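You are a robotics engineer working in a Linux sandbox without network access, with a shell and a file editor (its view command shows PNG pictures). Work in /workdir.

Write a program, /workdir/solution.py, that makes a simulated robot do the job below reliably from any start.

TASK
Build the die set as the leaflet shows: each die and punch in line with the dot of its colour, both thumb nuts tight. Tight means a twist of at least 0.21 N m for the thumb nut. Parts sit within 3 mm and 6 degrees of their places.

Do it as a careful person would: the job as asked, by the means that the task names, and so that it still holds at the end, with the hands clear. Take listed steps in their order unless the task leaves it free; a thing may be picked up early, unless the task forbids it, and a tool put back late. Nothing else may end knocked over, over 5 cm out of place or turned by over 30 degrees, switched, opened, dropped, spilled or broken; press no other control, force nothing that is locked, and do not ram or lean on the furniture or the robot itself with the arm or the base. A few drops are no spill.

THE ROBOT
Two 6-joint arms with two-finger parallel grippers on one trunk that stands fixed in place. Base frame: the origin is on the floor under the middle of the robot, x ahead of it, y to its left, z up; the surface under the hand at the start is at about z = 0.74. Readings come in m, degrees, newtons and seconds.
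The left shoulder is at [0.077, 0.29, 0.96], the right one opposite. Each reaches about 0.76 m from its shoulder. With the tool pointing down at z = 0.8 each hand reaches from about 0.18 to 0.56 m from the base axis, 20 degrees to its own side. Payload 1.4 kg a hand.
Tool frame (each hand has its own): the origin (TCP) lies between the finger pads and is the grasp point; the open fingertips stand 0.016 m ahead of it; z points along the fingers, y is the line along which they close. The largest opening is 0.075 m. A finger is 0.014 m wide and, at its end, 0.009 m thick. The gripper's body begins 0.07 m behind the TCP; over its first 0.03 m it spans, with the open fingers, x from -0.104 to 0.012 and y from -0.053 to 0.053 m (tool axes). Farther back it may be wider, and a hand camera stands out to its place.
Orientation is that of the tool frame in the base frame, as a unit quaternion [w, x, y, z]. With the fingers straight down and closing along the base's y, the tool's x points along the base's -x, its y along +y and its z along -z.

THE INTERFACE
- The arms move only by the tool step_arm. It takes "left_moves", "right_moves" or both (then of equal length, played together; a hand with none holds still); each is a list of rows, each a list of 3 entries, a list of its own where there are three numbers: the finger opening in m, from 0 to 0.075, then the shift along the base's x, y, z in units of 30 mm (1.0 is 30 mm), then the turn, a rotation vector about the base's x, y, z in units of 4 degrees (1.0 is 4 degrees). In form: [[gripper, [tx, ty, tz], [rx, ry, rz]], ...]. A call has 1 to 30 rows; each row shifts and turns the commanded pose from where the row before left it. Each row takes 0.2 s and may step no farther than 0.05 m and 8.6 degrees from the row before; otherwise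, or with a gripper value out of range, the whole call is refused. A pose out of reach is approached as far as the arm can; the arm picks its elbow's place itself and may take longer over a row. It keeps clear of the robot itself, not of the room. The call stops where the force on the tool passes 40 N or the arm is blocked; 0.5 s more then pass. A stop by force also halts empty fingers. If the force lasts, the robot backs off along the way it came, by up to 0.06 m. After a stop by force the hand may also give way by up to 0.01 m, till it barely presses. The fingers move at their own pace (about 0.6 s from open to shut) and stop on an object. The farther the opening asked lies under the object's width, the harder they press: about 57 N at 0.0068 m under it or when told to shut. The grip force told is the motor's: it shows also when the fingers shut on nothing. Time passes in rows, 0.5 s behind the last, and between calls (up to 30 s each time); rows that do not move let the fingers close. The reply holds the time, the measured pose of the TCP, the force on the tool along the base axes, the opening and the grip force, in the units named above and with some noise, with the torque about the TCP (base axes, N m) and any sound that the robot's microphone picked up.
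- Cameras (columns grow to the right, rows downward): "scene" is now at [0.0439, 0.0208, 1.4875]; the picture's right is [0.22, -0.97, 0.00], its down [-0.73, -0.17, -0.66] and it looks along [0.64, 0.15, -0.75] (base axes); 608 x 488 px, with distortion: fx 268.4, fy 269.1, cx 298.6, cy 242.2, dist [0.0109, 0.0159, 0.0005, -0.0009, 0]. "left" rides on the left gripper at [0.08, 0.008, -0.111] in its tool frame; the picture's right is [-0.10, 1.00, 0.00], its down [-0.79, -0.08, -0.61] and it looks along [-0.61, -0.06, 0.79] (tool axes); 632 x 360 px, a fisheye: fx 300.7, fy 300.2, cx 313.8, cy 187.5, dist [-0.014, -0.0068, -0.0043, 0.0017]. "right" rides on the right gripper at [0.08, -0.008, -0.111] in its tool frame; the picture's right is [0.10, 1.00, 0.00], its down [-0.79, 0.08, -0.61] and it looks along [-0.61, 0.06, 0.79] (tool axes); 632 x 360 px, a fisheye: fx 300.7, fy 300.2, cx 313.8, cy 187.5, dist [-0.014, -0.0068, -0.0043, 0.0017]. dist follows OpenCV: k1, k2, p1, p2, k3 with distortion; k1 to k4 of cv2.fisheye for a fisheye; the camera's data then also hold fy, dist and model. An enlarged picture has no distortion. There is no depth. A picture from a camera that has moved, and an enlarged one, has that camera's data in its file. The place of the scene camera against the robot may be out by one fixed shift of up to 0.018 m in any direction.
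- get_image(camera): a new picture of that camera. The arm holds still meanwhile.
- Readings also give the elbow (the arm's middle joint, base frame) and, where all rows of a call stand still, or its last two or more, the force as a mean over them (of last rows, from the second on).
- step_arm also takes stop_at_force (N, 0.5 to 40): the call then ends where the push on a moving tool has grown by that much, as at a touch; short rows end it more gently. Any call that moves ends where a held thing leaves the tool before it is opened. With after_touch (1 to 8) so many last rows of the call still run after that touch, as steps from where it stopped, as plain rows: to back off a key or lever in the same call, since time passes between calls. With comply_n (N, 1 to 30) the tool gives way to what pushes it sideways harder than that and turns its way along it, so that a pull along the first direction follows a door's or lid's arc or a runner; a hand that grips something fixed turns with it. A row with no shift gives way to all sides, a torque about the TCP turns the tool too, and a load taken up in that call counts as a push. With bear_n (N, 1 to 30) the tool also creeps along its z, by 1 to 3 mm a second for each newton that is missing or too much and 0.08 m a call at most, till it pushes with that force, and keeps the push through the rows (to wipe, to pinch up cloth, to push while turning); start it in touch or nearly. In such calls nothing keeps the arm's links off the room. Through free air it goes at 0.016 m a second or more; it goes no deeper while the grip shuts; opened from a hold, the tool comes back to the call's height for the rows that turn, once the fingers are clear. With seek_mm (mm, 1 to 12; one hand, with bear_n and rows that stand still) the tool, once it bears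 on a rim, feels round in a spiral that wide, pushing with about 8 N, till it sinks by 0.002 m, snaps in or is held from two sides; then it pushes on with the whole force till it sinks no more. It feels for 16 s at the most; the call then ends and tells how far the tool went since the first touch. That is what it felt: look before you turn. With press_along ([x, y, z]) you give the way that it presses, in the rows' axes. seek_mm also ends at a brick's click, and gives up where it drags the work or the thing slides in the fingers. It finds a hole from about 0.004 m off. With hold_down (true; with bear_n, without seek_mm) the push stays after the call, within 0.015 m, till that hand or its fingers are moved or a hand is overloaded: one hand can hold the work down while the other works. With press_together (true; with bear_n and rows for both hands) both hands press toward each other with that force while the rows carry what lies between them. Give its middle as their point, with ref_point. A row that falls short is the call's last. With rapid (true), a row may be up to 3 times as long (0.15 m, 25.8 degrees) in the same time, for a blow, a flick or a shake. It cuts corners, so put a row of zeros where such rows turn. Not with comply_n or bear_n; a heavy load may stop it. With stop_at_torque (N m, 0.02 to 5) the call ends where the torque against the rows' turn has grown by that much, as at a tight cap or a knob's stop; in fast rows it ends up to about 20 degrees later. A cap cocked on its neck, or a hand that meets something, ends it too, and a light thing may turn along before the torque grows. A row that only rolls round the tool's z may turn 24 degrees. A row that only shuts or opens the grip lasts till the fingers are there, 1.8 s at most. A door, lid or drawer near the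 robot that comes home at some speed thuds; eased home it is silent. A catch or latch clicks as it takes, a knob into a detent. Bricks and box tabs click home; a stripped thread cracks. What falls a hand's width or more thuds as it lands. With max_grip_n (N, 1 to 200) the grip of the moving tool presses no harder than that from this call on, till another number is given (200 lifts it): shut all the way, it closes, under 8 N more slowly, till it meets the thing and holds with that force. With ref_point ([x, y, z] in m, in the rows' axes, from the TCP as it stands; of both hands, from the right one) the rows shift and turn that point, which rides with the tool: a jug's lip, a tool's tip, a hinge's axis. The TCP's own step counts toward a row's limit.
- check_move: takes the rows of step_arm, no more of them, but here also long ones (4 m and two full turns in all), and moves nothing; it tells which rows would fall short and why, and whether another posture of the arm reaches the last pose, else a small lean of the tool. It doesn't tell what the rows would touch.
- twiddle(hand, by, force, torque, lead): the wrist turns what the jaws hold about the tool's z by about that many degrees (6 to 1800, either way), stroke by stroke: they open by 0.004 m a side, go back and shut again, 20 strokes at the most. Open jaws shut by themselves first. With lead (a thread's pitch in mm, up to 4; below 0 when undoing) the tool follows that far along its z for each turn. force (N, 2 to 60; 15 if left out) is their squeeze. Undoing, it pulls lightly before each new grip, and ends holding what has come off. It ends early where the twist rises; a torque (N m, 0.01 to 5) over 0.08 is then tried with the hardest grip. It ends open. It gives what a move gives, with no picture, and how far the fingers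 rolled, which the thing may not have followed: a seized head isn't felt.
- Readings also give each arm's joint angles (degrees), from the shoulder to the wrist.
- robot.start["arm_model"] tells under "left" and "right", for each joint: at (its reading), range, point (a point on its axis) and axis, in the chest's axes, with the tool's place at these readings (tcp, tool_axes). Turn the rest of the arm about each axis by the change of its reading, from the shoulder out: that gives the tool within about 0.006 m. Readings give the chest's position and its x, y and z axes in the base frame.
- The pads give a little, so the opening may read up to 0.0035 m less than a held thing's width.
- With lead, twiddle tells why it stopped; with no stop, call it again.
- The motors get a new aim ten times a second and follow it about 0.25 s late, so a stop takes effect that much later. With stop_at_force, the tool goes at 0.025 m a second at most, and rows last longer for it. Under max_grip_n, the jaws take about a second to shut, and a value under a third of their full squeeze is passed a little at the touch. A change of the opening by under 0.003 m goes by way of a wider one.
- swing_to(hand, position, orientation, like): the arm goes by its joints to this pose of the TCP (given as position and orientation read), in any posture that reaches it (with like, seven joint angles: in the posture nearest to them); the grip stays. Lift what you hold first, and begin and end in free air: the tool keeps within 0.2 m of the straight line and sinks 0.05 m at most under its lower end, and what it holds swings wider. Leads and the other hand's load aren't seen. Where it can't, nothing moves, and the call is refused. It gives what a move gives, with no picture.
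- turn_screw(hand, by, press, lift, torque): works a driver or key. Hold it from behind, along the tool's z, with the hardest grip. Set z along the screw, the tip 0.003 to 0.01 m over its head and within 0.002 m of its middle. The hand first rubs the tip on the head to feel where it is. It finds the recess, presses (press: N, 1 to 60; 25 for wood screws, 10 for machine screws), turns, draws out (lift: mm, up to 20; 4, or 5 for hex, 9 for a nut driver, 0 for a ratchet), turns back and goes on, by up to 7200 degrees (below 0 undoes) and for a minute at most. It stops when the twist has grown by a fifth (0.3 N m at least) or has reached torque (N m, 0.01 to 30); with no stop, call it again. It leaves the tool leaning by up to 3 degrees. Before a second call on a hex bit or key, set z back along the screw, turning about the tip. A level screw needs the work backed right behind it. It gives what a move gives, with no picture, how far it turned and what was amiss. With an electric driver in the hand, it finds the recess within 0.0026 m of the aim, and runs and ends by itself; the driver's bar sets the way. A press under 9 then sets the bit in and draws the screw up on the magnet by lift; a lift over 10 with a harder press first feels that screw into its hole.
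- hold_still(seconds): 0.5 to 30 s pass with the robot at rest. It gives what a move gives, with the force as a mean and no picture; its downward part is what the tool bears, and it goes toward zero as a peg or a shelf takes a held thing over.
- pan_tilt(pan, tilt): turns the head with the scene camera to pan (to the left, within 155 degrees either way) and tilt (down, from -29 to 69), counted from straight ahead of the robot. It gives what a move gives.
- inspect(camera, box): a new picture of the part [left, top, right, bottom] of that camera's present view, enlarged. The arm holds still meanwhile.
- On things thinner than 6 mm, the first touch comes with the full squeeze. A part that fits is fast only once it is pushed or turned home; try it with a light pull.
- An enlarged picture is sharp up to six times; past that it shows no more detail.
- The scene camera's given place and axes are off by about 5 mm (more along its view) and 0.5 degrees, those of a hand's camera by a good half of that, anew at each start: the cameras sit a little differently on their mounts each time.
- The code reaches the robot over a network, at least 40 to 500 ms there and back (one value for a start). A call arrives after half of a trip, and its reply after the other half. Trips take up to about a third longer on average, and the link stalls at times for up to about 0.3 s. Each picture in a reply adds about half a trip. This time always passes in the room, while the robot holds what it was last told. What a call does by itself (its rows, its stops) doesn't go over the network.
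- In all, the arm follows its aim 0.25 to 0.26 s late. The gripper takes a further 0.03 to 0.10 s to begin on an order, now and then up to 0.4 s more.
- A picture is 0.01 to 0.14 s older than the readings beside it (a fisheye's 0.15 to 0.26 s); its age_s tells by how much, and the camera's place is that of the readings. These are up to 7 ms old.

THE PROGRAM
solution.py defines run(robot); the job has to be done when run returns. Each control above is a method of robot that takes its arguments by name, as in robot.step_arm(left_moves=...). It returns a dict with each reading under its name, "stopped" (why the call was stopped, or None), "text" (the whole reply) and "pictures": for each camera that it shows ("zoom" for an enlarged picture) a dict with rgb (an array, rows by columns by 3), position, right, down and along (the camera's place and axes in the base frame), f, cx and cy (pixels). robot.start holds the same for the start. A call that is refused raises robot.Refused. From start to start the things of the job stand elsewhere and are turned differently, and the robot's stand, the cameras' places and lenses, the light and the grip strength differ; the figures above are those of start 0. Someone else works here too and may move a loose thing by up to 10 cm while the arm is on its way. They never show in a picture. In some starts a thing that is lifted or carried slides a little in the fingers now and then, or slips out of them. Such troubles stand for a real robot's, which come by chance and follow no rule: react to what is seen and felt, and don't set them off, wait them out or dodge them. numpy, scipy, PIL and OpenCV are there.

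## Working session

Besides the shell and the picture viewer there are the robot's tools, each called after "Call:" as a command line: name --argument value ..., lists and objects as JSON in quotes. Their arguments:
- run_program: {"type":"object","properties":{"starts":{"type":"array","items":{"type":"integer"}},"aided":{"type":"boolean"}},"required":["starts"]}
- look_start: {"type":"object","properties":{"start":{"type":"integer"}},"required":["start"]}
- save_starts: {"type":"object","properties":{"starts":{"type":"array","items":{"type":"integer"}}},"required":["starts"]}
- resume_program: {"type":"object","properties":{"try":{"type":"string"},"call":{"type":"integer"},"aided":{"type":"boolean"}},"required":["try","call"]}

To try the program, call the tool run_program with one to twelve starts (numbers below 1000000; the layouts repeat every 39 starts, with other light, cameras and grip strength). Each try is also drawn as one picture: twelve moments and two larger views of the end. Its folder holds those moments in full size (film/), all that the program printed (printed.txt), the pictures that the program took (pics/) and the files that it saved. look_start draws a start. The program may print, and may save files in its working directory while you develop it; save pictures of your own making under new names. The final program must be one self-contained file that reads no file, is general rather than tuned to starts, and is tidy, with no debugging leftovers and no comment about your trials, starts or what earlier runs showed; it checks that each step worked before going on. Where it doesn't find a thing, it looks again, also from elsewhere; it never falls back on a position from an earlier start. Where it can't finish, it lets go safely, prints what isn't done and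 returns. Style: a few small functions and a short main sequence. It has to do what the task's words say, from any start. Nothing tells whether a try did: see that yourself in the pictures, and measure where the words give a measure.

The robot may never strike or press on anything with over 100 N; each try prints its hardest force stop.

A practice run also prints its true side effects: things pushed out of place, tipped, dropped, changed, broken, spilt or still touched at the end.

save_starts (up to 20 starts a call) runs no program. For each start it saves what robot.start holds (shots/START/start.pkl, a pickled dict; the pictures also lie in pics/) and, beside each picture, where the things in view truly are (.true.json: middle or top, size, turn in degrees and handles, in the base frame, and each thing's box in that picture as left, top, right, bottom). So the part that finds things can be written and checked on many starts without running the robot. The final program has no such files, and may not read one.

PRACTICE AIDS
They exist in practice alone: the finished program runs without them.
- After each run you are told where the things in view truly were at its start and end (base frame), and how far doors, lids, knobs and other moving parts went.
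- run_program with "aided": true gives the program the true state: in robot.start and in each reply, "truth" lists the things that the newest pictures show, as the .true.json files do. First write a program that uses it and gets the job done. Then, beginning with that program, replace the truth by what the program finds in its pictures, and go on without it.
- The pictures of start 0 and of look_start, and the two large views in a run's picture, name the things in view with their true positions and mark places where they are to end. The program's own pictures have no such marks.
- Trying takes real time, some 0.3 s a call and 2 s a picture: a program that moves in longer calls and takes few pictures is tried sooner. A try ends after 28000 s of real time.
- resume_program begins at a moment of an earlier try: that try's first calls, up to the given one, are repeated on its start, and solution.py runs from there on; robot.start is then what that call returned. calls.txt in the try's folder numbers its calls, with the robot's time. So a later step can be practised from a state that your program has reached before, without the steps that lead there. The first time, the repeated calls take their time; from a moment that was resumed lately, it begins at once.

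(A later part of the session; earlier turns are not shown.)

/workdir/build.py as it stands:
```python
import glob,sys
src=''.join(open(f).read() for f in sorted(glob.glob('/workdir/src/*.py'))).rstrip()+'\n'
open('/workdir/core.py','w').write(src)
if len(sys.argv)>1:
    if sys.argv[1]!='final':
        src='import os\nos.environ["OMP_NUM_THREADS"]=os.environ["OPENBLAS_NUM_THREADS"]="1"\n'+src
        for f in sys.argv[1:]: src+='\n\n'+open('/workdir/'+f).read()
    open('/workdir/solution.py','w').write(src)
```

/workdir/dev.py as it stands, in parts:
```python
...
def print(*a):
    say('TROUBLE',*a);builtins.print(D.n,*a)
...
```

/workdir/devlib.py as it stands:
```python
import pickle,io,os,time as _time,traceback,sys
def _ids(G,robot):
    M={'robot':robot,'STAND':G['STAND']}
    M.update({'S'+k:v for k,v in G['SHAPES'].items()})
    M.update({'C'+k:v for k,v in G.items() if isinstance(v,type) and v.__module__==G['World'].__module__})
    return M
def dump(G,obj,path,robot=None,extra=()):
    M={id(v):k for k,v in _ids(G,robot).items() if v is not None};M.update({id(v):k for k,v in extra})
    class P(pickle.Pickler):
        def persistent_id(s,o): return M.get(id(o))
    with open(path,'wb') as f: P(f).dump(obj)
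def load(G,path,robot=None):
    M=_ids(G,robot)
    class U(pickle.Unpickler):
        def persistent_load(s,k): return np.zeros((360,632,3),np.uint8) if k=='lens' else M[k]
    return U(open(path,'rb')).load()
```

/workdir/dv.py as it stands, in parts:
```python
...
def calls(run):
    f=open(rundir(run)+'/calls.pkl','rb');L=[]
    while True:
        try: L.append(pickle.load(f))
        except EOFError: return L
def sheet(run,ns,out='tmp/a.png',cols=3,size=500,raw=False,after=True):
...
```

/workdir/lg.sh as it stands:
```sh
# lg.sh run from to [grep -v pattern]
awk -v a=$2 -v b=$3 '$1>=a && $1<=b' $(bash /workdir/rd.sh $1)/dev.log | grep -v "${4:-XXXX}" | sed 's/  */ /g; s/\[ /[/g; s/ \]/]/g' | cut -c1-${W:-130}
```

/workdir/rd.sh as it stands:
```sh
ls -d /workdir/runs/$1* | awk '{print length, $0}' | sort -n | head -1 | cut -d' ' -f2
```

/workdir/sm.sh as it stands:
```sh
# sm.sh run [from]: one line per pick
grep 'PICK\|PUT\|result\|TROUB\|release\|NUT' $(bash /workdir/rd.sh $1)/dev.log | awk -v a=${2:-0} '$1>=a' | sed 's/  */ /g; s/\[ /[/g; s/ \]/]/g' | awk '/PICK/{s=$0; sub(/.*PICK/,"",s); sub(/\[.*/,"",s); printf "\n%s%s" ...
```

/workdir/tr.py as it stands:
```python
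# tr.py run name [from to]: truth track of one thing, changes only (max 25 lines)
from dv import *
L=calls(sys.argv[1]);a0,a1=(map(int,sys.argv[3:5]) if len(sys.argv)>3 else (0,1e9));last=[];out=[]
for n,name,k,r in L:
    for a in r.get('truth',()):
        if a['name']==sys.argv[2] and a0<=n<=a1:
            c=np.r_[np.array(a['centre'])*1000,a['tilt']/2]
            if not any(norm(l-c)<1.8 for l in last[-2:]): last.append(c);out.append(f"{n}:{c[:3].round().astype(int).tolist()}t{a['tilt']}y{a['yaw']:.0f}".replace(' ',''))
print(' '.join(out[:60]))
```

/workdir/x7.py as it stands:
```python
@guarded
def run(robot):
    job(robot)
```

```bash
cd /workdir && bash sm.sh 033_start4 | cut -c1-130; bash sm.sh 033_start19 | cut -c1-130
```

```text
27 red die left tilt -10 roll 0 -> set rel 0.0 [-0.1 -0.1 -0.] L0.3 
48 yellow die right tilt 0 roll 0 -> bench rel 0.0 [-0. -0.8 -1.] L0.6 
69 yellow die left tilt 20 roll 0 -> set rel 1.0 [-0. -0. -0.] L0.1 
94 green die left tilt 0 roll 0 -> set rel 0.0 [0. -0.2 0.] L0.3 
120 blue die right tilt 28 roll 0 -> bench rel 0.0 [2.3 -0.2 -0.2] L0.4 
144 blue die left tilt 0 roll 0 -> set rel 1.0 [0.2 -0.2 -0.1] L0.2 
168 bronze spacer left tilt 35 roll 0 -> set rel 15.0 [-0.1 0.1 -0.] L0.1 
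203 bronze spacer left tilt 0 roll 0 -> set rel 30.0 [0.1 -0.3 -0.] L0.1 
231 black stripper plate left tilt 10 roll 0 !233 
241 black stripper plate left tilt 0 roll 0 -> set rel 20.0 [-0.1 -0.1 0.4] L0.3 
275 purple spring left tilt 20 roll 0 -> set rel 0.0 [-0.2 0.4 0.2] L0.5 
314 purple spring left tilt 0 roll 0 -> set rel 0.0 [0.2 0.1 0.1] L0.2 
347 silver punch plate left tilt 18 roll -8 !351 
359 silver punch plate left tilt 18 roll -8 !365 
375 silver punch plate left tilt 6 roll 8 !379 
404 silver punch plate left tilt 18 roll -8 !410 
418 silver punch plate left tilt 12 roll -8 !422 
432 silver punch plate left tilt 18 roll -8 -> set rel 0.0 [0.9 -0.5 -0.1] L0.2 
466 green punch left tilt -10 roll 0 -> set rel 9.0 [-0.3 0.3 0.] L0.5 
496 red punch left tilt 35 roll 0 -> set rel 9.0 [0.4 0.1 0.2] L0.4 
522 yellow punch left tilt 0 roll 0 -> set rel 0.0 [-0.3 -0.3 0.1] L0.2 
557 blue punch left tilt -20 roll 0 -> set rel 9.0 [-0.2 0. 0.] L0.4 
584 orange top plate left tilt 0 roll 0 -> set rel 0.0 [0.1 -0.2 0.6] L0.5 
620 black nut left tilt 54 roll 0 -> bench rel 0.0 [-0.5 0.2 0.9] L1.0 
651 black nut left tilt 0 roll 0 -> set rel 0.0 [-0.2 0.1 -0.1] L0.4 
676 black nut left tilt 0 roll 0 -> set rel 0.0 [0.1 -0.2 -0.1] L0.2 
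 714 1403.5 NUT left 225 gap 7.3 False
 723 1429.0 NUT left 225 gap 6.3 False
 731 1453.4 NUT left 225 gap 5.6 False
 740 1479.7 NUT left 225 gap 4.9 False
 748 1504.8 NUT left 225 gap 4.1 False
 755 1528.9 NUT left 225 gap 3.4 False
 763 1551.4 NUT left 225 gap 2.6 False
 771 1576.7 NUT left 225 gap 1.8 False
 785 1610.4 NUT left 225 gap 6.3 False
 793 1634.7 NUT left 225 gap 5.7 False
 802 1661.5 NUT left 225 gap 5.0 False
 810 1682.8 NUT left 225 gap 4.1 False
 818 1705.9 NUT left 225 gap 3.2 False
 827 1731.4 NUT left 225 gap 2.4 False
 836 1759.0 NUT left 225 gap 1.8 False
 844 1784.5 NUT left 225 gap 0.9 False
 853 1810.8 NUT left 225 gap 0.2 False
 861 1837.4 NUT left 225 gap 0.1 False
 866 1844.4 NUT left 225 gap -0.6 True
 873 1862.4 NUT left 50 gap -0.7 True
 886 1897.7 NUT left 225 gap 0.1 False
 892 1922.2 NUT left 225 gap 0.2 True
 899 1939.3 NUT left 50 gap -0.5 False
 906 1949.1 NUT left 225 gap -0.7 True
 914 1959.9 NUT left 50 gap -0.8 True

27 red die right tilt 0 roll 0 -> set rel 0.0 [-0.2 -0.3 -0.1] L0.3 
53 yellow die right tilt 0 roll 0 -> set rel 0.0 [0.2 -0.2 -0.] L0.2 
79 green die right tilt 0 roll 0 -> set rel 0.0 [-0.4 -0. -0.1] L0.2 
110 blue die right tilt 42 roll 0 -> bench rel 0.0 [-0.7 -0. 0.7] L0.6 
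137 blue die left tilt 0 roll 0 -> set rel 0.0 [-0. -0.3 -0.1] L0.4 
165 bronze spacer left tilt 0 roll 0 -> set rel 30.0 [0.1 -0.1 -0.] L0.2 
191 bronze spacer right tilt -6 roll 6 -> set rel 15.0 [0. -0.3 0.] L0.0 
223 black stripper plate left tilt 10 roll 0 -> set rel 0.0 [0. -0. -0.] L0.2 
262 purple spring left tilt 0 roll 0 -> set rel 0.0 [-0.5 -0.3 0.2] L0.2 
294 purple spring right tilt 0 roll 0 -> set rel 0.0 [0.3 -0.4 0.1] L0.6 
329 silver punch plate left tilt -12 roll 12 -> bench rel 7.5 [-1.2 2.7 -0.2] L0.9 
351 silver punch plate left tilt 0 roll 0 -> set rel 0.0 [0.5 -0.4 -0.8] L0.7 
380 green punch right tilt -10 roll 0 -> set rel 9.0 [-0.2 0.2 0.1] L0.3 
407 red punch right tilt -10 roll 0 -> set rel 9.0 [-0.3 0.2 0.1] L0.3 
437 yellow punch right tilt 10 roll 0 -> set rel 9.0 [-0.1 -0.1 0.] L0.3 
463 blue punch right tilt 10 roll 0 -> set rel 18.0 [0.3 0.5 0.1] L0.3 
493 orange top plate left tilt 0 roll 0 -> set rel 0.0 [0.2 0.2 0.3] L0.2 
526 black nut left tilt 10 roll 0 -> set rel 0.0 [-0.3 -0.1 -0.2] L0.4 
555 black nut right tilt 28 roll 0 -> set rel 0.0 [0.3 -0.2 -0.1] L0.1 
 605 1106.3 NUT left 225 gap 6.1 False
 612 1130.9 NUT left 225 gap 5.5 False
 619 1155.2 NUT left 225 gap 5.0 False
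 627 1176.3 NUT left 225 gap 4.4 False
 637 1202.3 NUT left 225 gap 3.3 False
 647 1227.8 NUT left 225 gap 2.7 False
 656 1251.8 NUT left 225 gap 1.8 False
 672 1290.2 NUT left 225 gap 6.6 False
 679 1314.4 NUT left 225 gap 5.7 False
 686 1338.6 NUT left 225 gap 5.0 False
 693 1363.6 NUT left 225 gap 4.2 False
 702 1387.9 NUT left 225 gap 3.4 False
 709 1411.8 NUT left 225 gap 2.6 False
 716 1435.7 NUT left 225 gap 1.9 False
 726 1463.7 NUT left 225 gap 1.1 False
 735 1486.6 NUT left 225 gap 0.4 False
 744 1510.6 NUT left 225 gap -0.0 False
 752 1522.7 NUT left 225 gap -1.0 True
 760 1537.9 NUT left 50 gap -1.0 True
 773 1569.5 NUT left 225 gap 1.3 False
 781 1595.3 NUT left 225 gap 0.1 False
 790 1620.1 NUT left 225 gap 0.2 False
 796 1628.8 NUT left 225 gap -0.5 True
 803 1638.3 NUT left 50 gap -0.4 True
```

```bash
cd /workdir && cat > t_nut.py <<'E'
from dv import *
for run in sorted(glob.glob(f'runs/{sys.argv[1]}_*')):
    C=calls(run[5:]);out=[]
    for i,c in enumerate(C):
        if c[1]=='step_arm' and c[2].get('stop_at_torque',0)>.2:
            h='left' if 'left_moves' in c[2] else 'right';r=c[3]
            out.append(f"{c[0]}:{'STOP' if r['stopped'] else 'free'} {C[i-1][3][h+'_wrist_torque'][2]:.2f}>{r[h+'_wrist_torque'][2]:.2f} dJ6 {r[h+'_joint angles'][6]-C[i-1][3][h+'_joint angles'][6]:.0f}")
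    print(run[5:],' | '.join(out))
E
python t_nut.py 033; python - <<'E'
import sys;sys.path.insert(0,'/workdir')
from dv import *
C={c[0]:c for c in calls('033_start19')}
for n in range(797,803):
    if C[n][1]=='step_arm' and C[n][3]['stopped']: print(n,C[n][3]['stopped'],C[n][3].get('text','')[:400])
E
```

```text
033_start0 814:free 0.00>0.33 dJ6 -44 | 815:free 0.33>0.28 dJ6 -0 | 828:STOP 0.04>-0.07 dJ6 -29 | 855:STOP 0.05>-0.05 dJ6 -42
033_start1 678:STOP 0.09>0.01 dJ6 -28 | 705:free 0.00>0.28 dJ6 -43 | 706:free 0.28>0.22 dJ6 -0 | 719:STOP -0.05>-0.05 dJ6 -14
033_start14 771:STOP 0.04>0.08 dJ6 -13 | 805:free 0.02>0.27 dJ6 -42 | 806:free 0.27>0.31 dJ6 -0 | 819:STOP 0.03>-0.03 dJ6 -22
033_start19 758:STOP 0.03>-0.02 dJ6 -29 | 801:STOP -0.07>-0.01 dJ6 -4
033_start3 707:STOP -0.02>0.05 dJ6 -8 | 740:free 0.04>0.23 dJ6 -42 | 741:free 0.23>0.24 dJ6 -0 | 754:STOP -0.05>-0.01 dJ6 -21
033_start4 871:STOP 0.01>-0.03 dJ6 -32 | 896:free 0.06>0.34 dJ6 -42 | 897:free 0.34>0.34 dJ6 -0 | 912:STOP 0.00>-0.03 dJ6 -2
033_start5 
033_start7 745:free 0.07>0.44 dJ6 -42 | 746:free 0.44>0.33 dJ6 -0 | 760:STOP 0.00>0.04 dJ6 -14 | 795:STOP 0.02>-0.12 dJ6 -12
801 stopped in row 5 (left hand): the torque grew by the amount asked; the commanded pose is now the measured one t: 1636.0
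left_position: [0.3821, 0.1365, 0.8748]
left_orientation: [0.013, -0.638, 0.77, -0.004]
left_force: [0.9, -0.3, 1.4]
left_wrist_torque: [-0.01, -0.22, -0.01]
left_width: 0.0288
left_gripper_force: 53.1
left_joint angles: [20.5, 20.4, 0.0, 104.7, 53.8, 91.1, 99.9]
left_elbow: [0.1614, 0.2596, 1.2073]
right_position: [0.0757, -0.477, 0.9986]
right_orientation: [-0.001, 0.674, 0.738, -0.005
```

```bash
cd /workdir && cat > t_moved.py <<'E'
from dv import *
for run in sorted(glob.glob(f'runs/{sys.argv[1]}_*')):
    C=calls(run[5:]);last={};out=[];hands={}
    for c in C:
        r=c[3]
        for h in ('left','right'):
            if r.get(h+'_position'): hands[h]=np.array(r[h+'_position'])
        for t in r.get('truth') or []:
            p=np.array(t['centre']);L=last.setdefault(t['name'],[])
            near=min((norm(p-q) for q in hands.values()),default=1)
            for e in L:
                if norm(e[0]-p)<.004: e[0]=p;break
            else:
                if L and near>.075 and c[0]>12: out.append(f"{c[0]} {t['name']} {(p*1000).round()} d{min(norm(e[0]-p) for e in L)*1000:.0f} hand{near*1000:.0f}")
                L.append([p])
    print(run[5:],' | '.join(out)[:420])
E
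python t_moved.py 033;python t_moved.py 032
```

```text
033_start0 
033_start1 
033_start14 
033_start19 
033_start3 
033_start4 
033_start5 
033_start7 
032_start1 
032_start14 
032_start15 199 bronze spacer [295. 273. 748.] d81 hand113
032_start16 413 green punch [498.  18. 777.] d5 hand663 | 413 red punch [512. -60. 777.] d4 hand644 | 413 yellow punch [491.  58. 777.] d5 hand631 | 413 blue punch [505. -21. 777.] d5 hand666
032_start17 
032_start19 
032_start2 210 blue die [411. -65. 752.] d58 hand80
032_start6 
```

```bash
cd /workdir && for s in 2 15 16; do bash sm.sh 032_start$s | grep -v NUT | cut -c1-100 | head -12; done; python tr.py 032_start16 "green punch" | head; python tr.py 032_start15 "bronze spacer" 150 210 | head -8
```

```text
27 red die right tilt 10 roll 0 -> bench rel 0.0 [1.7 0.9 -1.] L0.3 
50 red die left tilt -10 roll 0 -> set rel 0.0 [0.2 -0.1 -0.] L0.2 
79 yellow die right tilt 0 roll 0 -> bench rel 0.0 [-1.5 -0.2 -0.1] L1.3 
105 yellow die left tilt 0 roll 0 -> set rel 1.0 [-0.2 0.3 -0.1] L0.1 
132 green die right tilt 35 roll 0 -> bench rel 0.0 [1.1 0.9 -0.2] L0.4 
159 green die left tilt 0 roll 0 -> set rel 0.0 [0. 0.4 -0.1] L0.2 
186 blue die right tilt 0 roll 0 -> bench rel 0.0 [0.3 -0.3 -0.4] L0.2 
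208 blue die left tilt 0 roll 0 !211 
218 blue die left tilt 0 roll 0 -> set rel 0.0 [-0.2 0.1 0.] L0.1 
246 bronze spacer left tilt 0 roll 0 -> set rel 30.0 [0.3 -0.3 0.] L0.1 
273 bronze spacer left tilt 0 roll 0 -> set rel 30.0 [-0.3 0.1 -0.] L0.2 

27 red die right tilt -10 roll 0 -> set rel 0.0 [-0.1 0.1 0.] L0.2 
52 yellow die right tilt 0 roll 0 -> bench rel 0.0 [-1.1 -0.8 -0.3] L0.5 
72 yellow die left tilt 0 roll 0 -> set rel 1.0 [0.1 0.1 -0.] L0.2 
99 green die right tilt 28 roll 0 -> bench rel 0.0 [-0.5 0.9 -0.5] L0.3 
125 green die left tilt 0 roll 0 -> set rel 2.0 [-0. -0.1 -0.] L0.5 
148 blue die left tilt 0 roll 0 -> set rel 0.0 [-0. -0.1 -0.] L0.4 
171 bronze spacer left tilt 0 roll 0 -> set rel 30.0 [-0.3 0.2 -0.] L0.2 
198 bronze spacer left tilt 0 roll 0 !200 
207 bronze spacer left tilt 0 roll 0 -> set rel 30.0 [-0.1 -0.1 0.] L0.1 
235 black stripper plate left tilt 10 roll 0 -> set rel 10.0 [-0.6 -0.2 0.2] L0.5 
265 purple spring right tilt 26 roll 12 -> bench rel 0.0 [-0.8 0.9 0.3] L0.2 

27 red die left tilt 0 roll 0 -> set rel 0.0 [-0.3 0. -0.] L0.1 
55 yellow die left tilt 20 roll 0 -> set rel 2.0 [0. -0.3 0.] L0.1 
87 green die left tilt 0 roll 0 -> set rel 0.0 [-0.4 -0. -0.1] L0.2 
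112 blue die right tilt -10 roll 0 -> bench rel 0.0 [0.5 1.2 -0.3] L1.7 
139 blue die left tilt 0 roll 0 -> set rel 0.0 [0.3 -0. -0.1] L0.4 
176 bronze spacer right tilt 0 roll 0 -> bench rel 0.0 [0.2 0.2 -0.1] L0.6 
204 bronze spacer left tilt 0 roll 0 -> set rel 30.0 [-0.1 -0.4 0.] L0.1 
241 bronze spacer left tilt 0 roll 0 -> set rel 30.0 [0. 0.1 0.] L0.2 
269 black stripper plate left tilt -10 roll 7 -> set rel 30.0 !282 -> bench rel 0.0 [0.6 -0.7 -0.8] 
310 black stripper plate left tilt 20 roll -7 -> set rel 0.0 [1. -0.3 0.] L0.3 
346 purple spring left tilt 42 roll 0 -> set rel 0.0 [0.1 0.1 0.2] L0.1 
1:[499,23,777]t0y-82 413:[498,18,777]t0y-81 628:[497,19,840]t1y-81 630:[461,325,915]t0y57 632:[462,325,876]t0y57 634:[462,324,864]t1y58 636:[460,323,861]t1y57 637:[460,326,862]t1y57 638:[462,326,865]t0y57 639:[462,326,856]t0y57 641:[462,326,837]t1y57 643:[462,325,818]t0y58 645:[462,325,810]t0y57
150:[252,187,748]t0y78 150:[311,-150,748]t0y38 180:[311,-148,777]t1y38 181:[252,187,748]t0y78 182:[345,215,895]t0y167 184:[346,215,881]t0y166 185:[252,187,748]t0y78 186:[344,214,869]t0y166 188:[345,214,853]t0y166 189:[252,187,748]t0y78 190:[345,214,835]t0y166 192:[345,215,818]t0y166 193:[252,187,748]t0y78 194:[345,215,802]t0y167 196:[346,215,772]t0y167 197:[252,187,748]t0y78 199:[295,273,748]t0y89 199:[346,215,772]t0y167
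```

```bash
cd /workdir && python build.py dev.py x7.py && rm -rf tmp/src_034 && cp -r src tmp/src_034
```

```text
(no output)
```

Call:
run_program --starts '[5,8,9,10,11,12,13,18]' --aided true

```text
start 5: the program ran to its end; ended at 1864 s after 917 calls; force stops 0; side effects: none; picture: runs/034_start5/film.png
truly, at the start (base frame, m): die set base middle [0.396, 0.294, 0.804], turned -146.0 degrees; green die middle [0.661, -0.078, 0.752], turned 177.0 degrees; green punch middle [0.49, -0.1, 0.777], turned -79.0 degrees; red die middle [0.439, -0.069, 0.798], turned -79.0 degrees; red punch middle [0.506, -0.178, 0.777], turned -79.0 degrees; yellow die middle [0.463, -0.187, 0.798], turned -79.0 degrees; yellow punch middle [0.482, -0.06, 0.777], turned -79.0 degrees; blue die middle [0.39, 0.145, 0.752], turned 168.0 degrees; blue punch middle [0.498, -0.139, 0.777], turned -79.0 degrees; black stripper plate middle [0.479, 0.566, 0.756], turned -77.0 degrees; silver punch plate middle [0.553, 0.583, 0.757], turned -77.0 degrees; orange top plate middle [0.405, 0.549, 0.758], turned -77.0 degrees; bronze spacer middle [0.6, -0.116, 0.748], turned -115.0 degrees; purple spring middle [0.608, -0.212, 0.756], turned -3.0 degrees; bronze spacer middle [0.439, -0.287, 0.748], turned -147.0 degrees; purple spring middle [0.341, -0.153, 0.756], turned 66.0 degrees
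truly, at the end (base frame, m): die set base middle [0.396, 0.294, 0.804], turned -146.0 degrees; green punch middle [0.427, 0.315, 0.809], turned 23.0 degrees; red die middle [0.406, 0.301, 0.764], turned 0.0 degrees; red punch middle [0.406, 0.301, 0.809], turned -92.0 degrees; yellow die middle [0.385, 0.287, 0.764], turned -120.0 degrees; yellow punch middle [0.386, 0.287, 0.809], turned -5.0 degrees; blue die middle [0.364, 0.273, 0.764], turned 143.0 degrees; blue punch middle [0.365, 0.273, 0.809], turned 17.0 degrees; black stripper plate middle [0.396, 0.294, 0.784], turned -146.0 degrees; silver punch plate middle [0.396, 0.294, 0.825], turned 34.0 degrees; orange top plate middle [0.396, 0.294, 0.846], turned -146.0 degrees; bronze spacer middle [0.448, 0.329, 0.772], turned -50.0 degrees; purple spring middle [0.343, 0.259, 0.804], turned 45.0 degrees; bronze spacer middle [0.344, 0.259, 0.772], turned -132.0 degrees; purple spring middle [0.448, 0.33, 0.804], turned -33.0 degrees; thumb nut middle [0.448, 0.329, 0.86], turned 90.0 degrees
undone [] [True, True]
cpu 345

start 8: the program ran to its end; ended at 1677 s after 834 calls; force stops 0; side effects: none; picture: runs/034_start8/film.png
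truly, at the start (base frame, m): die set base middle [0.289, 0.235, 0.804], turned 52.0 degrees; green die middle [0.281, 0.062, 0.752], turned -51.0 degrees; green punch middle [0.432, -0.174, 0.777], turned -87.0 degrees; red die middle [0.386, -0.137, 0.798], turned -87.0 degrees; red punch middle [0.436, -0.254, 0.777], turned -87.0 degrees; yellow die middle [0.392, -0.256, 0.798], turned -87.0 degrees; yellow punch middle [0.429, -0.134, 0.777], turned -87.0 degrees; blue die middle [0.528, -0.094, 0.752], turned -15.0 degrees; blue punch middle [0.434, -0.214, 0.777], turned -87.0 degrees; black stripper plate middle [0.403, 0.497, 0.756], turned -102.0 degrees; silver punch plate middle [0.477, 0.481, 0.757], turned -102.0 degrees; orange top plate middle [0.341, 0.535, 0.758], turned -96.0 degrees; bronze spacer middle [0.321, 0.019, 0.748], turned 73.0 degrees; purple spring middle [0.289, 0.111, 0.756], turned -111.0 degrees; bronze spacer middle [0.317, -0.324, 0.748], turned 73.0 degrees; purple spring middle [0.366, -0.045, 0.756], turned -98.0 degrees
truly, at the end (base frame, m): die set base middle [0.289, 0.235, 0.804], turned 52.0 degrees; green die middle [0.266, 0.206, 0.764], turned 152.0 degrees; green punch middle [0.266, 0.205, 0.809], turned -93.0 degrees; red die middle [0.281, 0.226, 0.764], turned 55.0 degrees; red punch middle [0.281, 0.225, 0.809], turned -73.0 degrees; yellow die middle [0.296, 0.245, 0.764], turned 169.0 degrees; yellow punch middle [0.296, 0.245, 0.809], turned 14.0 degrees; blue punch middle [0.311, 0.265, 0.809], turned 20.0 degrees; black stripper plate middle [0.289, 0.236, 0.784], turned -127.0 degrees; silver punch plate middle [0.288, 0.235, 0.825], turned -128.0 degrees; orange top plate middle [0.289, 0.236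, 0.846], turned -128.0 degrees; bronze spacer middle [0.25, 0.186, 0.772], turned 170.0 degrees; purple spring middle [0.328, 0.286, 0.804], turned -93.0 degrees; bronze spacer middle [0.327, 0.286, 0.772], turned -37.0 degrees; purple spring middle [0.25, 0.186, 0.804], turned 33.0 degrees; thumb nut middle [0.327, 0.285, 0.86], turned -126.0 degrees
424 the red punch cannot be put down as it is held
undone [] [True, True]
cpu 335

start 9: the program ran to its end; ended at 1527 s after 834 calls; force stops 0; side effects: none; picture: runs/034_start9/film.png
truly, at the start (base frame, m): die set base middle [0.388, 0.068, 0.804], turned -84.0 degrees; green die middle [0.311, -0.382, 0.752], turned 158.0 degrees; green punch middle [0.475, -0.188, 0.777], turned -91.0 degrees; red die middle [0.432, -0.147, 0.798], turned -91.0 degrees; red punch middle [0.474, -0.268, 0.777], turned -91.0 degrees; yellow die middle [0.43, -0.267, 0.798], turned -91.0 degrees; yellow punch middle [0.476, -0.148, 0.777], turned -91.0 degrees; blue die middle [0.352, -0.241, 0.752], turned -159.0 degrees; blue punch middle [0.474, -0.228, 0.777], turned -91.0 degrees; black stripper plate middle [0.468, 0.456, 0.756], turned -102.0 degrees; silver punch plate middle [0.542, 0.44, 0.757], turned -102.0 degrees; orange top plate middle [0.317, 0.265, 0.746], turned -107.0 degrees; bronze spacer middle [0.296, 0.116, 0.748], turned 34.0 degrees; purple spring middle [0.634, -0.305, 0.756], turned 144.0 degrees; bronze spacer middle [0.374, -0.078, 0.748], turned 132.0 degrees; purple spring middle [0.309, -0.245, 0.756], turned 19.0 degrees
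truly, at the end (base frame, m): die set base middle [0.388, 0.068, 0.804], turned -84.0 degrees; green die middle [0.384, 0.105, 0.764], turned 125.0 degrees; red punch middle [0.387, 0.08, 0.809], turned -68.0 degrees; yellow die middle [0.389, 0.055, 0.764], turned 146.0 degrees; blue die middle [0.392, 0.03, 0.764], turned -123.0 degrees; blue punch middle [0.392, 0.03, 0.809], turned 66.0 degrees; black stripper plate middle [0.388, 0.068, 0.784], turned 96.0 degrees; silver punch plate middle [0.388, 0.068, 0.825], turned -84.0 degrees; orange top plate middle [0.388, 0.068, 0.846], turned 96.0 degrees; bronze spacer middle [0.381, 0.13, 0.772], turned -166.0 degrees; bronze spacer middle [0.395, 0.005, 0.772], turned 132.0 degrees; purple spring middle [0.394, 0.005, 0.804], turned 160.0 degrees; thumb nut middle [0.395, 0.005, 0.86], turned -145.0 degrees; thumb nut middle [0.381, 0.13, 0.86], turned 89.0 degrees; yellow cloth middle [0.143, -0.705, 0.755]
undone [] [True, True]
cpu 253

start 10: the program ran to its end; ended at 1438 s after 794 calls; force stops 0; side effects: none; picture: runs/034_start10/film.png
truly, at the start (base frame, m): die set base middle [0.345, 0.091, 0.804], turned 146.0 degrees; green die middle [0.355, -0.11, 0.752], turned 52.0 degrees; green punch middle [0.466, -0.16, 0.777], turned -89.0 degrees; red die middle [0.422, -0.121, 0.798], turned -89.0 degrees; red punch middle [0.467, -0.24, 0.777], turned -89.0 degrees; yellow die middle [0.424, -0.241, 0.798], turned -89.0 degrees; yellow punch middle [0.466, -0.12, 0.777], turned -89.0 degrees; blue die middle [0.334, -0.163, 0.752], turned -30.0 degrees; blue punch middle [0.467, -0.2, 0.777], turned -89.0 degrees; black stripper plate middle [0.47, 0.498, 0.756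], turned -69.0 degrees; silver punch plate middle [0.541, 0.526, 0.757], turned -69.0 degrees; orange top plate middle [0.354, 0.282, 0.746], turned -179.0 degrees; bronze spacer middle [0.289, -0.117, 0.748], turned 46.0 degrees; purple spring middle [0.336, -0.277, 0.756], turned 79.0 degrees; bronze spacer middle [0.538, -0.127, 0.748], turned 174.0 degrees; purple spring middle [0.429, -0.031, 0.756], turned 86.0 degrees
truly, at the end (base frame, m): die set base middle [0.345, 0.091, 0.804], turned 146.0 degrees; green die middle [0.376, 0.07, 0.764], turned 79.0 degrees; red die middle [0.355, 0.084, 0.764], turned -56.0 degrees; red punch middle [0.355, 0.084, 0.809], turned 159.0 degrees; yellow die middle [0.334, 0.098, 0.764], turned 93.0 degrees; blue die middle [0.313, 0.112, 0.764], turned -154.0 degrees; blue punch middle [0.314, 0.112, 0.809], turned 101.0 degrees; black stripper plate middle [0.345, 0.091, 0.784], turned -34.0 degrees; silver punch plate middle [0.345, 0.091, 0.825], turned 146.0 degrees; orange top plate middle [0.345, 0.091, 0.846], turned 146.0 degrees; bronze spacer middle [0.398, 0.056, 0.772], turned -119.0 degrees; purple spring middle [0.292, 0.125, 0.804], turned -61.0 degrees; purple spring middle [0.397, 0.056, 0.804], turned 116.0 degrees; thumb nut middle [0.292, 0.126, 0.86], turned 2.0 degrees; thumb nut middle [0.397, 0.056, 0.86], turned 175.0 degrees; yellow cloth middle [0.143, -0.655, 0.755]
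undone [] [True, True]
cpu 255

start 11: the program ran to its end; ended at 1855 s after 952 calls; force stops 0; side effects: none; picture: runs/034_start11/film.png
truly, at the start (base frame, m): die set base middle [0.398, 0.196, 0.804], turned -64.0 degrees; green die middle [0.403, 0.031, 0.752], turned 171.0 degrees; green punch middle [0.547, -0.203, 0.777], turned -87.0 degrees; red die middle [0.501, -0.166, 0.798], turned -87.0 degrees; red punch middle [0.552, -0.283, 0.777], turned -87.0 degrees; yellow die middle [0.508, -0.285, 0.798], turned -87.0 degrees; yellow punch middle [0.545, -0.163, 0.777], turned -87.0 degrees; blue die middle [0.359, -0.363, 0.752], turned -73.0 degrees; blue punch middle [0.549, -0.243, 0.777], turned -87.0 degrees; black stripper plate middle [0.441, 0.449, 0.756], turned -91.0 degrees; silver punch plate middle [0.517, 0.448, 0.757], turned -91.0 degrees; orange top plate middle [0.347, 0.417, 0.757], turned -62.0 degrees; bronze spacer middle [0.465, -0.081, 0.748], turned 2.0 degrees; purple spring middle [0.442, -0.382, 0.756], turned 152.0 degrees; bronze spacer middle [0.405, -0.22, 0.748], turned 146.0 degrees; purple spring middle [0.683, -0.165, 0.756], turned 11.0 degrees
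truly, at the end (base frame, m): die set base middle [0.398, 0.196, 0.804], turned -64.0 degrees; green die middle [0.381, 0.23, 0.764], turned 107.0 degrees; red punch middle [0.393, 0.207, 0.809], turned -90.0 degrees; yellow die middle [0.403, 0.185, 0.764], turned 33.0 degrees; blue die middle [0.414, 0.163, 0.764], turned -15.0 degrees; black stripper plate middle [0.398, 0.196, 0.784], turned 116.0 degrees; silver punch plate middle [0.398, 0.196, 0.825], turned 116.0 degrees; orange top plate middle [0.398, 0.197, 0.846], turned -64.0 degrees; purple spring middle [0.425, 0.139, 0.804], turned -108.0 degrees; bronze spacer middle [0.425, 0.139, 0.772], turned 149.0 degrees; thumb nut middle [0.37, 0.253, 0.86], turned -68.0 degrees; thumb nut middle [0.426, 0.14, 0.86], turned -128.0 degrees; yellow cloth middle [0.193, -0.705, 0.755]; grey gland nut middle [0.26, 0.77, 0.753], turned -90.0 degrees; plate rest middle [0.441, 0.449, 0.746], turned -91.0 degrees
57 the red die is not where it was
483 the yellow punch cannot be put down as it is held
522 the yellow punch cannot be put down as it is held
570 the yellow punch is not where it was
undone [] [True, True]
cpu 439

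start 12: the program ran to its end; ended at 1556 s after 806 calls; force stops 0; side effects: none; picture: runs/034_start12/film.png
truly, at the start (base frame, m): die set base middle [0.46, 0.262, 0.804], turned -89.0 degrees; green die middle [0.699, -0.084, 0.752], turned -67.0 degrees; green punch middle [0.487, -0.044, 0.777], turned -76.0 degrees; red die middle [0.435, -0.016, 0.798], turned -76.0 degrees; red punch middle [0.506, -0.122, 0.777], turned -76.0 degrees; yellow die middle [0.464, -0.132, 0.798], turned -76.0 degrees; yellow punch middle [0.477, -0.005, 0.777], turned -76.0 degrees; blue die middle [0.721, -0.17, 0.752], turned 45.0 degrees; blue punch middle [0.497, -0.083, 0.777], turned -76.0 degrees; black stripper plate middle [0.492, 0.469, 0.756], turned -88.0 degrees; silver punch plate middle [0.568, 0.472, 0.757], turned -88.0 degrees; orange top plate middle [0.398, 0.533, 0.756], turned -107.0 degrees; bronze spacer middle [0.409, -0.222, 0.748], turned 153.0 degrees; purple spring middle [0.568, -0.269, 0.756], turned -6.0 degrees; bronze spacer middle [0.374, -0.072, 0.748], turned 118.0 degrees; purple spring middle [0.652, -0.265, 0.756], turned 160.0 degrees
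truly, at the end (base frame, m): die set base middle [0.46, 0.262, 0.804], turned -89.0 degrees; green punch middle [0.458, 0.299, 0.809], turned 73.0 degrees; red die middle [0.459, 0.274, 0.764], turned 66.0 degrees; red punch middle [0.459, 0.275, 0.809], turned 35.0 degrees; yellow die middle [0.46, 0.25, 0.764], turned -102.0 degrees; yellow punch middle [0.46, 0.25, 0.809], turned -125.0 degrees; blue punch middle [0.46, 0.225, 0.809], turned -123.0 degrees; black stripper plate middle [0.459, 0.262, 0.784], turned 91.0 degrees; silver punch plate middle [0.459, 0.262, 0.825], turned -89.0 degrees; orange top plate middle [0.46, 0.262, 0.846], turned 91.0 degrees; bronze spacer middle [0.46, 0.199, 0.772], turned 147.0 degrees; purple spring middle [0.458, 0.325, 0.804], turned -47.0 degrees; bronze spacer middle [0.458, 0.325, 0.772], turned -3.0 degrees; purple spring middle [0.46, 0.199, 0.804], turned -151.0 degrees; thumb nut middle [0.459, 0.325, 0.86], turned 131.0 degrees; thumb nut middle [0.461, 0.199, 0.859], turned -168.0 degrees
undone [] [True, True]
cpu 326

start 13: the program ran to its end; ended at 2001 s after 944 calls; force stops 0; side effects: none; picture: runs/034_start13/film.png
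truly, at the start (base frame, m): die set base middle [0.491, 0.184, 0.804], turned 97.0 degrees; green die middle [0.377, -0.227, 0.752], turned -106.0 degrees; green punch middle [0.58, -0.245, 0.777], turned -96.0 degrees; red die middle [0.541, -0.2, 0.798], turned -96.0 degrees; red punch middle [0.571, -0.325, 0.777], turned -96.0 degrees; yellow die middle [0.527, -0.32, 0.798], turned -96.0 degrees; yellow punch middle [0.584, -0.205, 0.777], turned -96.0 degrees; blue die middle [0.452, -0.423, 0.752], turned -103.0 degrees; blue punch middle [0.575, -0.285, 0.777], turned -96.0 degrees; black stripper plate middle [0.488, 0.429, 0.756], turned -77.0 degrees; silver punch plate middle [0.561, 0.447, 0.757], turned -77.0 degrees; orange top plate middle [0.385, 0.447, 0.758], turned 95.0 degrees; bronze spacer middle [0.391, 0.164, 0.748], turned -172.0 degrees; purple spring middle [0.423, -0.254, 0.756], turned 111.0 degrees; bronze spacer middle [0.376, 0.106, 0.748], turned -146.0 degrees; purple spring middle [0.544, -0.405, 0.756], turned -111.0 degrees
truly, at the end (base frame, m): die set base middle [0.491, 0.184, 0.804], turned 97.0 degrees; green die middle [0.496, 0.147, 0.764], turned 136.0 degrees; green punch middle [0.495, 0.146, 0.809], turned -94.0 degrees; red die middle [0.493, 0.171, 0.764], turned 75.0 degrees; red punch middle [0.492, 0.171, 0.809], turned 71.0 degrees; yellow die middle [0.49, 0.196, 0.764], turned 93.0 degrees; yellow punch middle [0.49, 0.196, 0.809], turned -53.0 degrees; blue die middle [0.487, 0.221, 0.764], turned -136.0 degrees; blue punch middle [0.487, 0.221, 0.809], turned -116.0 degrees; black stripper plate middle [0.491, 0.184, 0.784], turned 97.0 degrees; silver punch plate middle [0.491, 0.184, 0.825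], turned -83.0 degrees; orange top plate middle [0.491, 0.184, 0.846], turned -83.0 degrees; bronze spacer middle [0.484, 0.246, 0.772], turned -1.0 degrees; purple spring middle [0.484, 0.247, 0.804], turned -161.0 degrees; bronze spacer middle [0.499, 0.121, 0.772], turned 166.0 degrees; purple spring middle [0.499, 0.121, 0.804], turned -68.0 degrees
153 the green die is not where it was
587 the blue punch is not where it was
undone [] [True, True]
cpu 402

start 18: the program ran to its end; ended at 1579 s after 767 calls; force stops 0; side effects: none; picture: runs/034_start18/film.png
truly, at the start (base frame, m): die set base middle [0.342, 0.286, 0.804], turned -109.0 degrees; green die middle [0.593, -0.145, 0.752], turned -102.0 degrees; green punch middle [0.457, -0.103, 0.777], turned -97.0 degrees; red die middle [0.418, -0.058, 0.798], turned -97.0 degrees; red punch middle [0.448, -0.183, 0.777], turned -97.0 degrees; yellow die middle [0.405, -0.178, 0.798], turned -97.0 degrees; yellow punch middle [0.462, -0.063, 0.777], turned -97.0 degrees; blue die middle [0.369, -0.292, 0.752], turned 138.0 degrees; blue punch middle [0.453, -0.143, 0.777], turned -97.0 degrees; black stripper plate middle [0.458, 0.566, 0.756], turned -57.0 degrees; silver punch plate middle [0.522, 0.607, 0.757], turned -57.0 degrees; orange top plate middle [0.372, 0.573, 0.758], turned -64.0 degrees; bronze spacer middle [0.342, 0.107, 0.748], turned -102.0 degrees; purple spring middle [0.302, -0.208, 0.756], turned -46.0 degrees; bronze spacer middle [0.324, -0.024, 0.748], turned -41.0 degrees; purple spring middle [0.322, 0.03, 0.756], turned -13.0 degrees
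truly, at the end (base frame, m): die set base middle [0.342, 0.286, 0.804], turned -109.0 degrees; green die middle [0.354, 0.322, 0.764], turned -102.0 degrees; green punch middle [0.354, 0.321, 0.809], turned 33.0 degrees; red die middle [0.346, 0.298, 0.764], turned 17.0 degrees; red punch middle [0.346, 0.298, 0.809], turned 24.0 degrees; yellow die middle [0.338, 0.274, 0.764], turned -52.0 degrees; yellow punch middle [0.338, 0.274, 0.809], turned -29.0 degrees; blue die middle [0.33, 0.25, 0.764], turned 170.0 degrees; blue punch middle [0.33, 0.25, 0.809], turned -161.0 degrees; black stripper plate middle [0.342, 0.286, 0.784], turned 71.0 degrees; silver punch plate middle [0.342, 0.286, 0.825], turned -109.0 degrees; orange top plate middle [0.342, 0.286, 0.846], turned -109.0 degrees; bronze spacer middle [0.322, 0.226, 0.772], turned -93.0 degrees; purple spring middle [0.322, 0.227, 0.804], turned 65.0 degrees; bronze spacer middle [0.362, 0.346, 0.772], turned 109.0 degrees; purple spring middle [0.363, 0.346, 0.804], turned -14.0 degrees
undone [] [True, True]
cpu 312
```

```bash
cd /workdir; python t_nut.py 034 | cut -c1-200; python t_moved.py 034 | grep '\[' ; for s in 8 11 13; do bash sm.sh 034_start$s | grep -v NUT | grep -B1 -A2 '!' | cut -c1-130; echo; done; for s in 5 8 9 10 11 12 13 18; do echo "== $s picks $(grep -c PICK runs/034_start$s/dev.log) stir $(grep -c stir runs/034_start$s/dev.log) lee $(grep -h leeway runs/034_start$s/dev.log | awk '{print $1":"$4"/"$6}' | tr '\n' ' ' | cut -c1-100) Fmax $(grep -o 'F \[.*\]' runs/034_start$s/dev.log | tr -d 'F[],' | awk '{m=sqrt($1^2+$2^2+$3^2); if(m>x)x=m} END{print x}')"; done
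```

```text
034_start10 759:STOP 0.03>0.06 dJ6 -30 | 788:STOP -0.04>-0.02 dJ6 -32
034_start11 918:STOP -0.05>-0.05 dJ6 -20 | 946:STOP 0.04>0.01 dJ6 -39
034_start12 760:STOP 0.03>0.03 dJ6 -40 | 800:STOP 0.05>0.05 dJ6 -36
034_start13 895:free 0.08>0.35 dJ6 -42 | 896:free 0.35>0.27 dJ6 -0 | 910:STOP 0.03>0.00 dJ6 -3 | 938:STOP -0.01>-0.11 dJ6 -38
034_start18 739:STOP 0.03>0.01 dJ6 -33 | 761:STOP -0.07>-0.02 dJ6 -27
034_start5 843:STOP 0.00>-0.04 dJ6 -18 | 879:free 0.04>0.27 dJ6 -43 | 880:free 0.27>0.31 dJ6 -0 | 894:free 0.06>0.43 dJ6 -42 | 895:free 0.43>0.36 dJ6 -0 | 911:STOP -0.03>-0.06 dJ6 -1
034_start8 802:STOP 0.10>0.05 dJ6 -24 | 828:STOP 0.07>-0.04 dJ6 -33
034_start9 773:STOP 0.00>0.05 dJ6 -32 | 815:free 0.11>0.31 dJ6 -42 | 828:STOP 0.03>0.03 dJ6 -7
034_start11 56 red die [ 332. -164.  752.] d66 hand77
034_start13 152 green die [383.  67. 752.] d59 hand79
384 green punch right tilt 28 roll 0 -> set rel 18.0 [-0.1 -0.2 0.] L0.1 
414 red punch right tilt 28 roll 0 -> set !424 -> holder rel 0.0 [-0.4 0.2 0.2] L0.5 
447 red punch right tilt 35 roll 0 -> set rel 9.0 [0.4 -0.2 0.] L0.2 
472 yellow punch left tilt 28 roll 0 -> set rel 9.0 [0. -0. -0.] L0.1 

27 red die right tilt 0 roll 0 -> bench rel 0.0 [0.8 -0.1 -0.3] L0.0 
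53 red die left tilt -10 roll 0 !57 
65 red die left tilt -10 roll 0 -> set rel 0.0 [-0.4 -0. -0.] L0.3 
90 yellow die right tilt 0 roll 0 -> bench rel 0.0 [-2.7 -1.8 -0.1] L1.2 
--
448 red punch right tilt 42 roll 0 -> set rel 9.0 [-0.1 -0. -0.] L0.2 
474 yellow punch right tilt 35 roll 0 -> set !483 -> holder rel 0.0 [-0.1 0.3 0.2] L0.5 
511 yellow punch right tilt 35 roll 0 -> set !522 -> holder rel 0.0 [-0. 0.6 0.3] L0.7 
567 yellow punch right tilt -54 roll -0 !570 
596 yellow punch right tilt 42 roll 0 -> set rel 9.0 [0.1 -0. 0.] L0.1 
618 blue punch right tilt 35 roll 0 -> set rel 27.0 [-0. -0.1 0.1] L0.1 

129 green die right tilt 10 roll 0 -> bench rel 0.0 [-0.5 -0.2 -2.8] L0.2 
150 green die left tilt 0 roll 0 !153 
160 green die left tilt 0 roll 0 -> set rel 0.0 [-0.2 -0.1 -0.] L0.1 
190 blue die right tilt 10 roll 0 -> bench rel 0.0 [-1.2 -0.4 -2.6] L0.2 
--
556 blue punch right tilt -20 roll 0 -> bench rel 0.0 [-0.2 1.4 -0.9] L8.2 
581 blue punch left tilt -32 roll 0 !587 
595 blue punch left tilt -29 roll -0 -> set rel 9.0 [0.1 -0.1 0.] L0.2 
630 orange top plate left tilt 0 roll 0 -> set rel 0.0 [0.9 -0.2 0.7] L0.5 

== 5 picks 22 stir 0 lee 143:1.9/1.9  Fmax 15.1822
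== 8 picks 22 stir 0 lee  Fmax 12.7577
== 9 picks 18 stir 0 lee 97:2.6/2.6  Fmax 14.4101
== 10 picks 18 stir 0 lee  Fmax 15.1914
== 11 picks 26 stir 0 lee 301:-0.8/0.8 301:0.9/5.6 304:1.3/5.3 318:-0.5/5.3  Fmax 15.0735
== 12 picks 21 stir 0 lee  Fmax 15.0416
== 13 picks 26 stir 0 lee  Fmax 15.7321
== 18 picks 20 stir 0 lee 395:-32.1/5.0 395:-32.1/4.3 456:-32.7/4.8 552:3.7/3.7  Fmax 12.4539
```

```bash
cd /workdir && W=150 bash lg.sh 034_start11 474 484 'base\|top plate\|stripper' | head -24; W=150 bash lg.sh 034_start11 560 571 'base\|top plate\|stripper\|f1000' | head -14;  W=150 bash lg.sh 034_start13 576 588 'base\|top plate\|stripper' | head -24; python - <<'E'
import sys;sys.path.insert(0,'/workdir')
from dv import *
sheet('034_start11',[483,570],size=420,after=False,out='tmp/a1.png',cols=2)
sheet('034_start13',[581,587],size=420,after=False,out='tmp/a2.png',cols=2)
cv2.imwrite('tmp/a.png',np.hstack([cv2.imread('tmp/a1.png'),cv2.imread('tmp/a2.png')]))
E
```

```text
 474 844.7 see silver punch plate 0.90 d [-0.5 0.4 0.4 -0. -0.1 -0.1] sd[0.2 0.2 0.3] f471
 474 844.7 see red punch 0.75 d [-0. 0.1 0. -0.1 0.1 0.1] sd[0.3 0.3 0.5] f471
 474 844.7 result red punch [-0.1 -0. -0.] L0.2
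 474 844.7 CHECKPOINT 474
 474 844.7 plan cost 12.2 7.4s
 474 844.7 PICK yellow punch right tilt 35 roll 0 [1.5 -5.5 70.]
 475 856.5 travel right [14.8 34. 87. 26.3 88. -1.3] miss [0.1 -0.2 0.6 -0.3 -0. 0.]
 476 856.5 see yellow punch 0.76 d [0.7 -0. 0. 0. -0. -0.] sd[0.4 0.4 0.7] f809
 476 856.5 see silver holder 0.78 d [0.1 -0.2 0.3 -0. -0. 0.] sd[0.3 0.3 0.6] f809
 477 858.9 slide 54.2 miss [0.4 0.2 -0.1 -0.1 0.1 -0.1] F [-2.0, -0.8, 1.4]
 478 858.9 see yellow punch 0.77 d [0.3 0.9 0.3 -0. -0.1 -0.1] sd[0.4 0.3 0.6] f820
 478 858.9 see silver holder 0.97 d [-0.2 0. 0.4 0. -0. 0.] sd[0.3 0.2 0.4] f820
 479 860.5 slide 14.7 miss [-0.3 0.4 -0.5 0.2 -0. 0.] F [0.1, -0.6, 2.3]
 480 860.5 see yellow punch 0.77 d [-0.7 -0.3 -0. -0.1 -0.2 0.1] sd[0.4 0.2 0.4] f853
 480 860.5 see silver holder 0.99 d [-0.1 -0. 0. 0. -0. -0.] sd[0.3 0.2 0.4] f853
 481 862.1 grip 0.0 -> 13.6 56.8
 482 864.1 slide 66.0 miss [-0.6 -0.2 0.6 0.1 -0.2 -0.] F [0.4, -0.5, -3.0]
 483 864.1 see yellow punch 0.73 d [-1.2 0.3 1.1 -0.2 -1.3 0.1] sd[0.3 0.1 0.4] f1243
 483 864.1 hold [-1.8 0.3 1.5 -0.2 -1.6 0.2]
 483 864.1 PUT yellow punch silver punch plate [12.5 0. -41.]
 483 864.1 TROUBLE the yellow punch cannot be put down as it is held
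 484 865.8 grip 56.7 -> 56.7 0.1
 560 977.8 grip 29.5 -> 29.3 0.1
 561 982.1 travel right [-85. -10. 110. 80. 90. 0.] miss [-0.9 0.4 0.2 -0.3 -0.1 -1.2]
 565 982.1 search yellow punch True [554.9 -283.8 747.1] L0 silver holder
 566 988.5 travel left [17.4 21.1 86.5 72. 90.1 -0.4] miss [0.2 -0.2 0.1 -0.1 0.4 0.1]
 567 988.5 search yellow punch True [553.5 -281.5 859.] L180 None
 567 988.5 plan cost 29.4 5.4s
 567 988.5 PICK yellow punch right tilt -54 roll -0 [-4.9 8.5 43.9]
 568 1011.6 travel left [-85. -10. 110. 80. 90. 0.] miss [0.3 -0.3 0.3 -0.2 -0.1 0.4]
 569 1017.1 travel right [-10.3 38.2 86. 33.8 40.5 -58.] miss [-0.1 -0.1 0.3 -0.6 -0.1 -0.]
 570 1017.1 MISS yellow punch 0.41/0.37 d [0. 0. 0. 0. 0. 0.] sd[2.4 4.9 2.8] f810
 570 1017.1 MISS yellow punch 0.41/0.41 d [0. 0. 0. 0. 0. 0.] sd[2.4 4.9 2.8] f810
 570 1017.1 see silver holder 0.88 d [0.6 -0.8 -0.9 0.1 -0.1 0.1] sd[0.3 0.3 0.6] f810
 570 1017.1 TROUBLE the yellow punch is not where it was
 571 1021.4 grip 70.7 -> 71.1 0.0
 576 1121.3 slide 0.6 miss [0.3 0.6 1.1 0.1 0. -0.] F [1.4, 3.3, -1.0]
 577 1122.7 slide 3.5 miss [0.1 0.6 -0.1 -0. 0. 0.] F [-1.9, -2.3, 2.3]
 578 1122.7 see blue punch 0.71 d [-0. -0. 0. -0. -0. 0.] sd[0.4 0.1 0.6] f904
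 578 1122.7 over [0.5 -0.6 -0.2] entry 0 L0.1
 579 1125.0 grip 22.0 -> 22.2 0.2
 580 1126.6 slide 25.0 miss [-0.7 -1. -0.3 -0.3 0.2 -0.] F [2.0, 1.8, -2.2]
 581 1126.6 see blue punch 0.75 d [-0.4 -1.3 0.1 1.4 -8.1 -1.4] sd[1.1 0.5 1.3] f846
 581 1126.6 result blue punch [-0.2 1.4 -0.9] L8.2
 581 1126.6 plan cost 13.2 6.7s
 581 1126.6 PICK blue punch left tilt -32 roll 0 [7.7 4.2 66.4]
 582 1140.4 travel right [-85. -10. 110. 80. 90. 0.] miss [-0.1 0.3 0.1 -0.2 0.2 -0.3]
 583 1146.5 travel left [43. 28. 123. -16. 120. 28.8] miss [-0.1 0.1 0.7 -1.3 0.3 -0.1]
 584 1146.5 see blue punch 0.63/0.72 d [0.6 1.4 1.9 -0.6 2.3 -0.2] sd[0.3 0.1 0.9] f815
 585 1149.1 slide 3.1 miss [0.9 -1.6 0.9 -0.1 -0.2 0.1] F [-3.2, 3.0, 0.3]
 586 1150.9 slide 51.4 miss [-0. -0.6 -1.2 -0.2 -0.5 -0.2] F [0.4, 0.5, 2.5]
 587 1150.9 MISS blue punch 0.42/0.53 d [0. 0. 0. 0. 0. 0.] sd[1.4 1. 1.] f870
 587 1150.9 MISS blue punch 0.42/0.56 d [0. 0. 0. 0. 0. 0.] sd[4. 6.1 4.8] f870
 587 1150.9 TROUBLE the blue punch is not where it was
 588 1153.6 grip 34.3 -> 34.3 0.1
```

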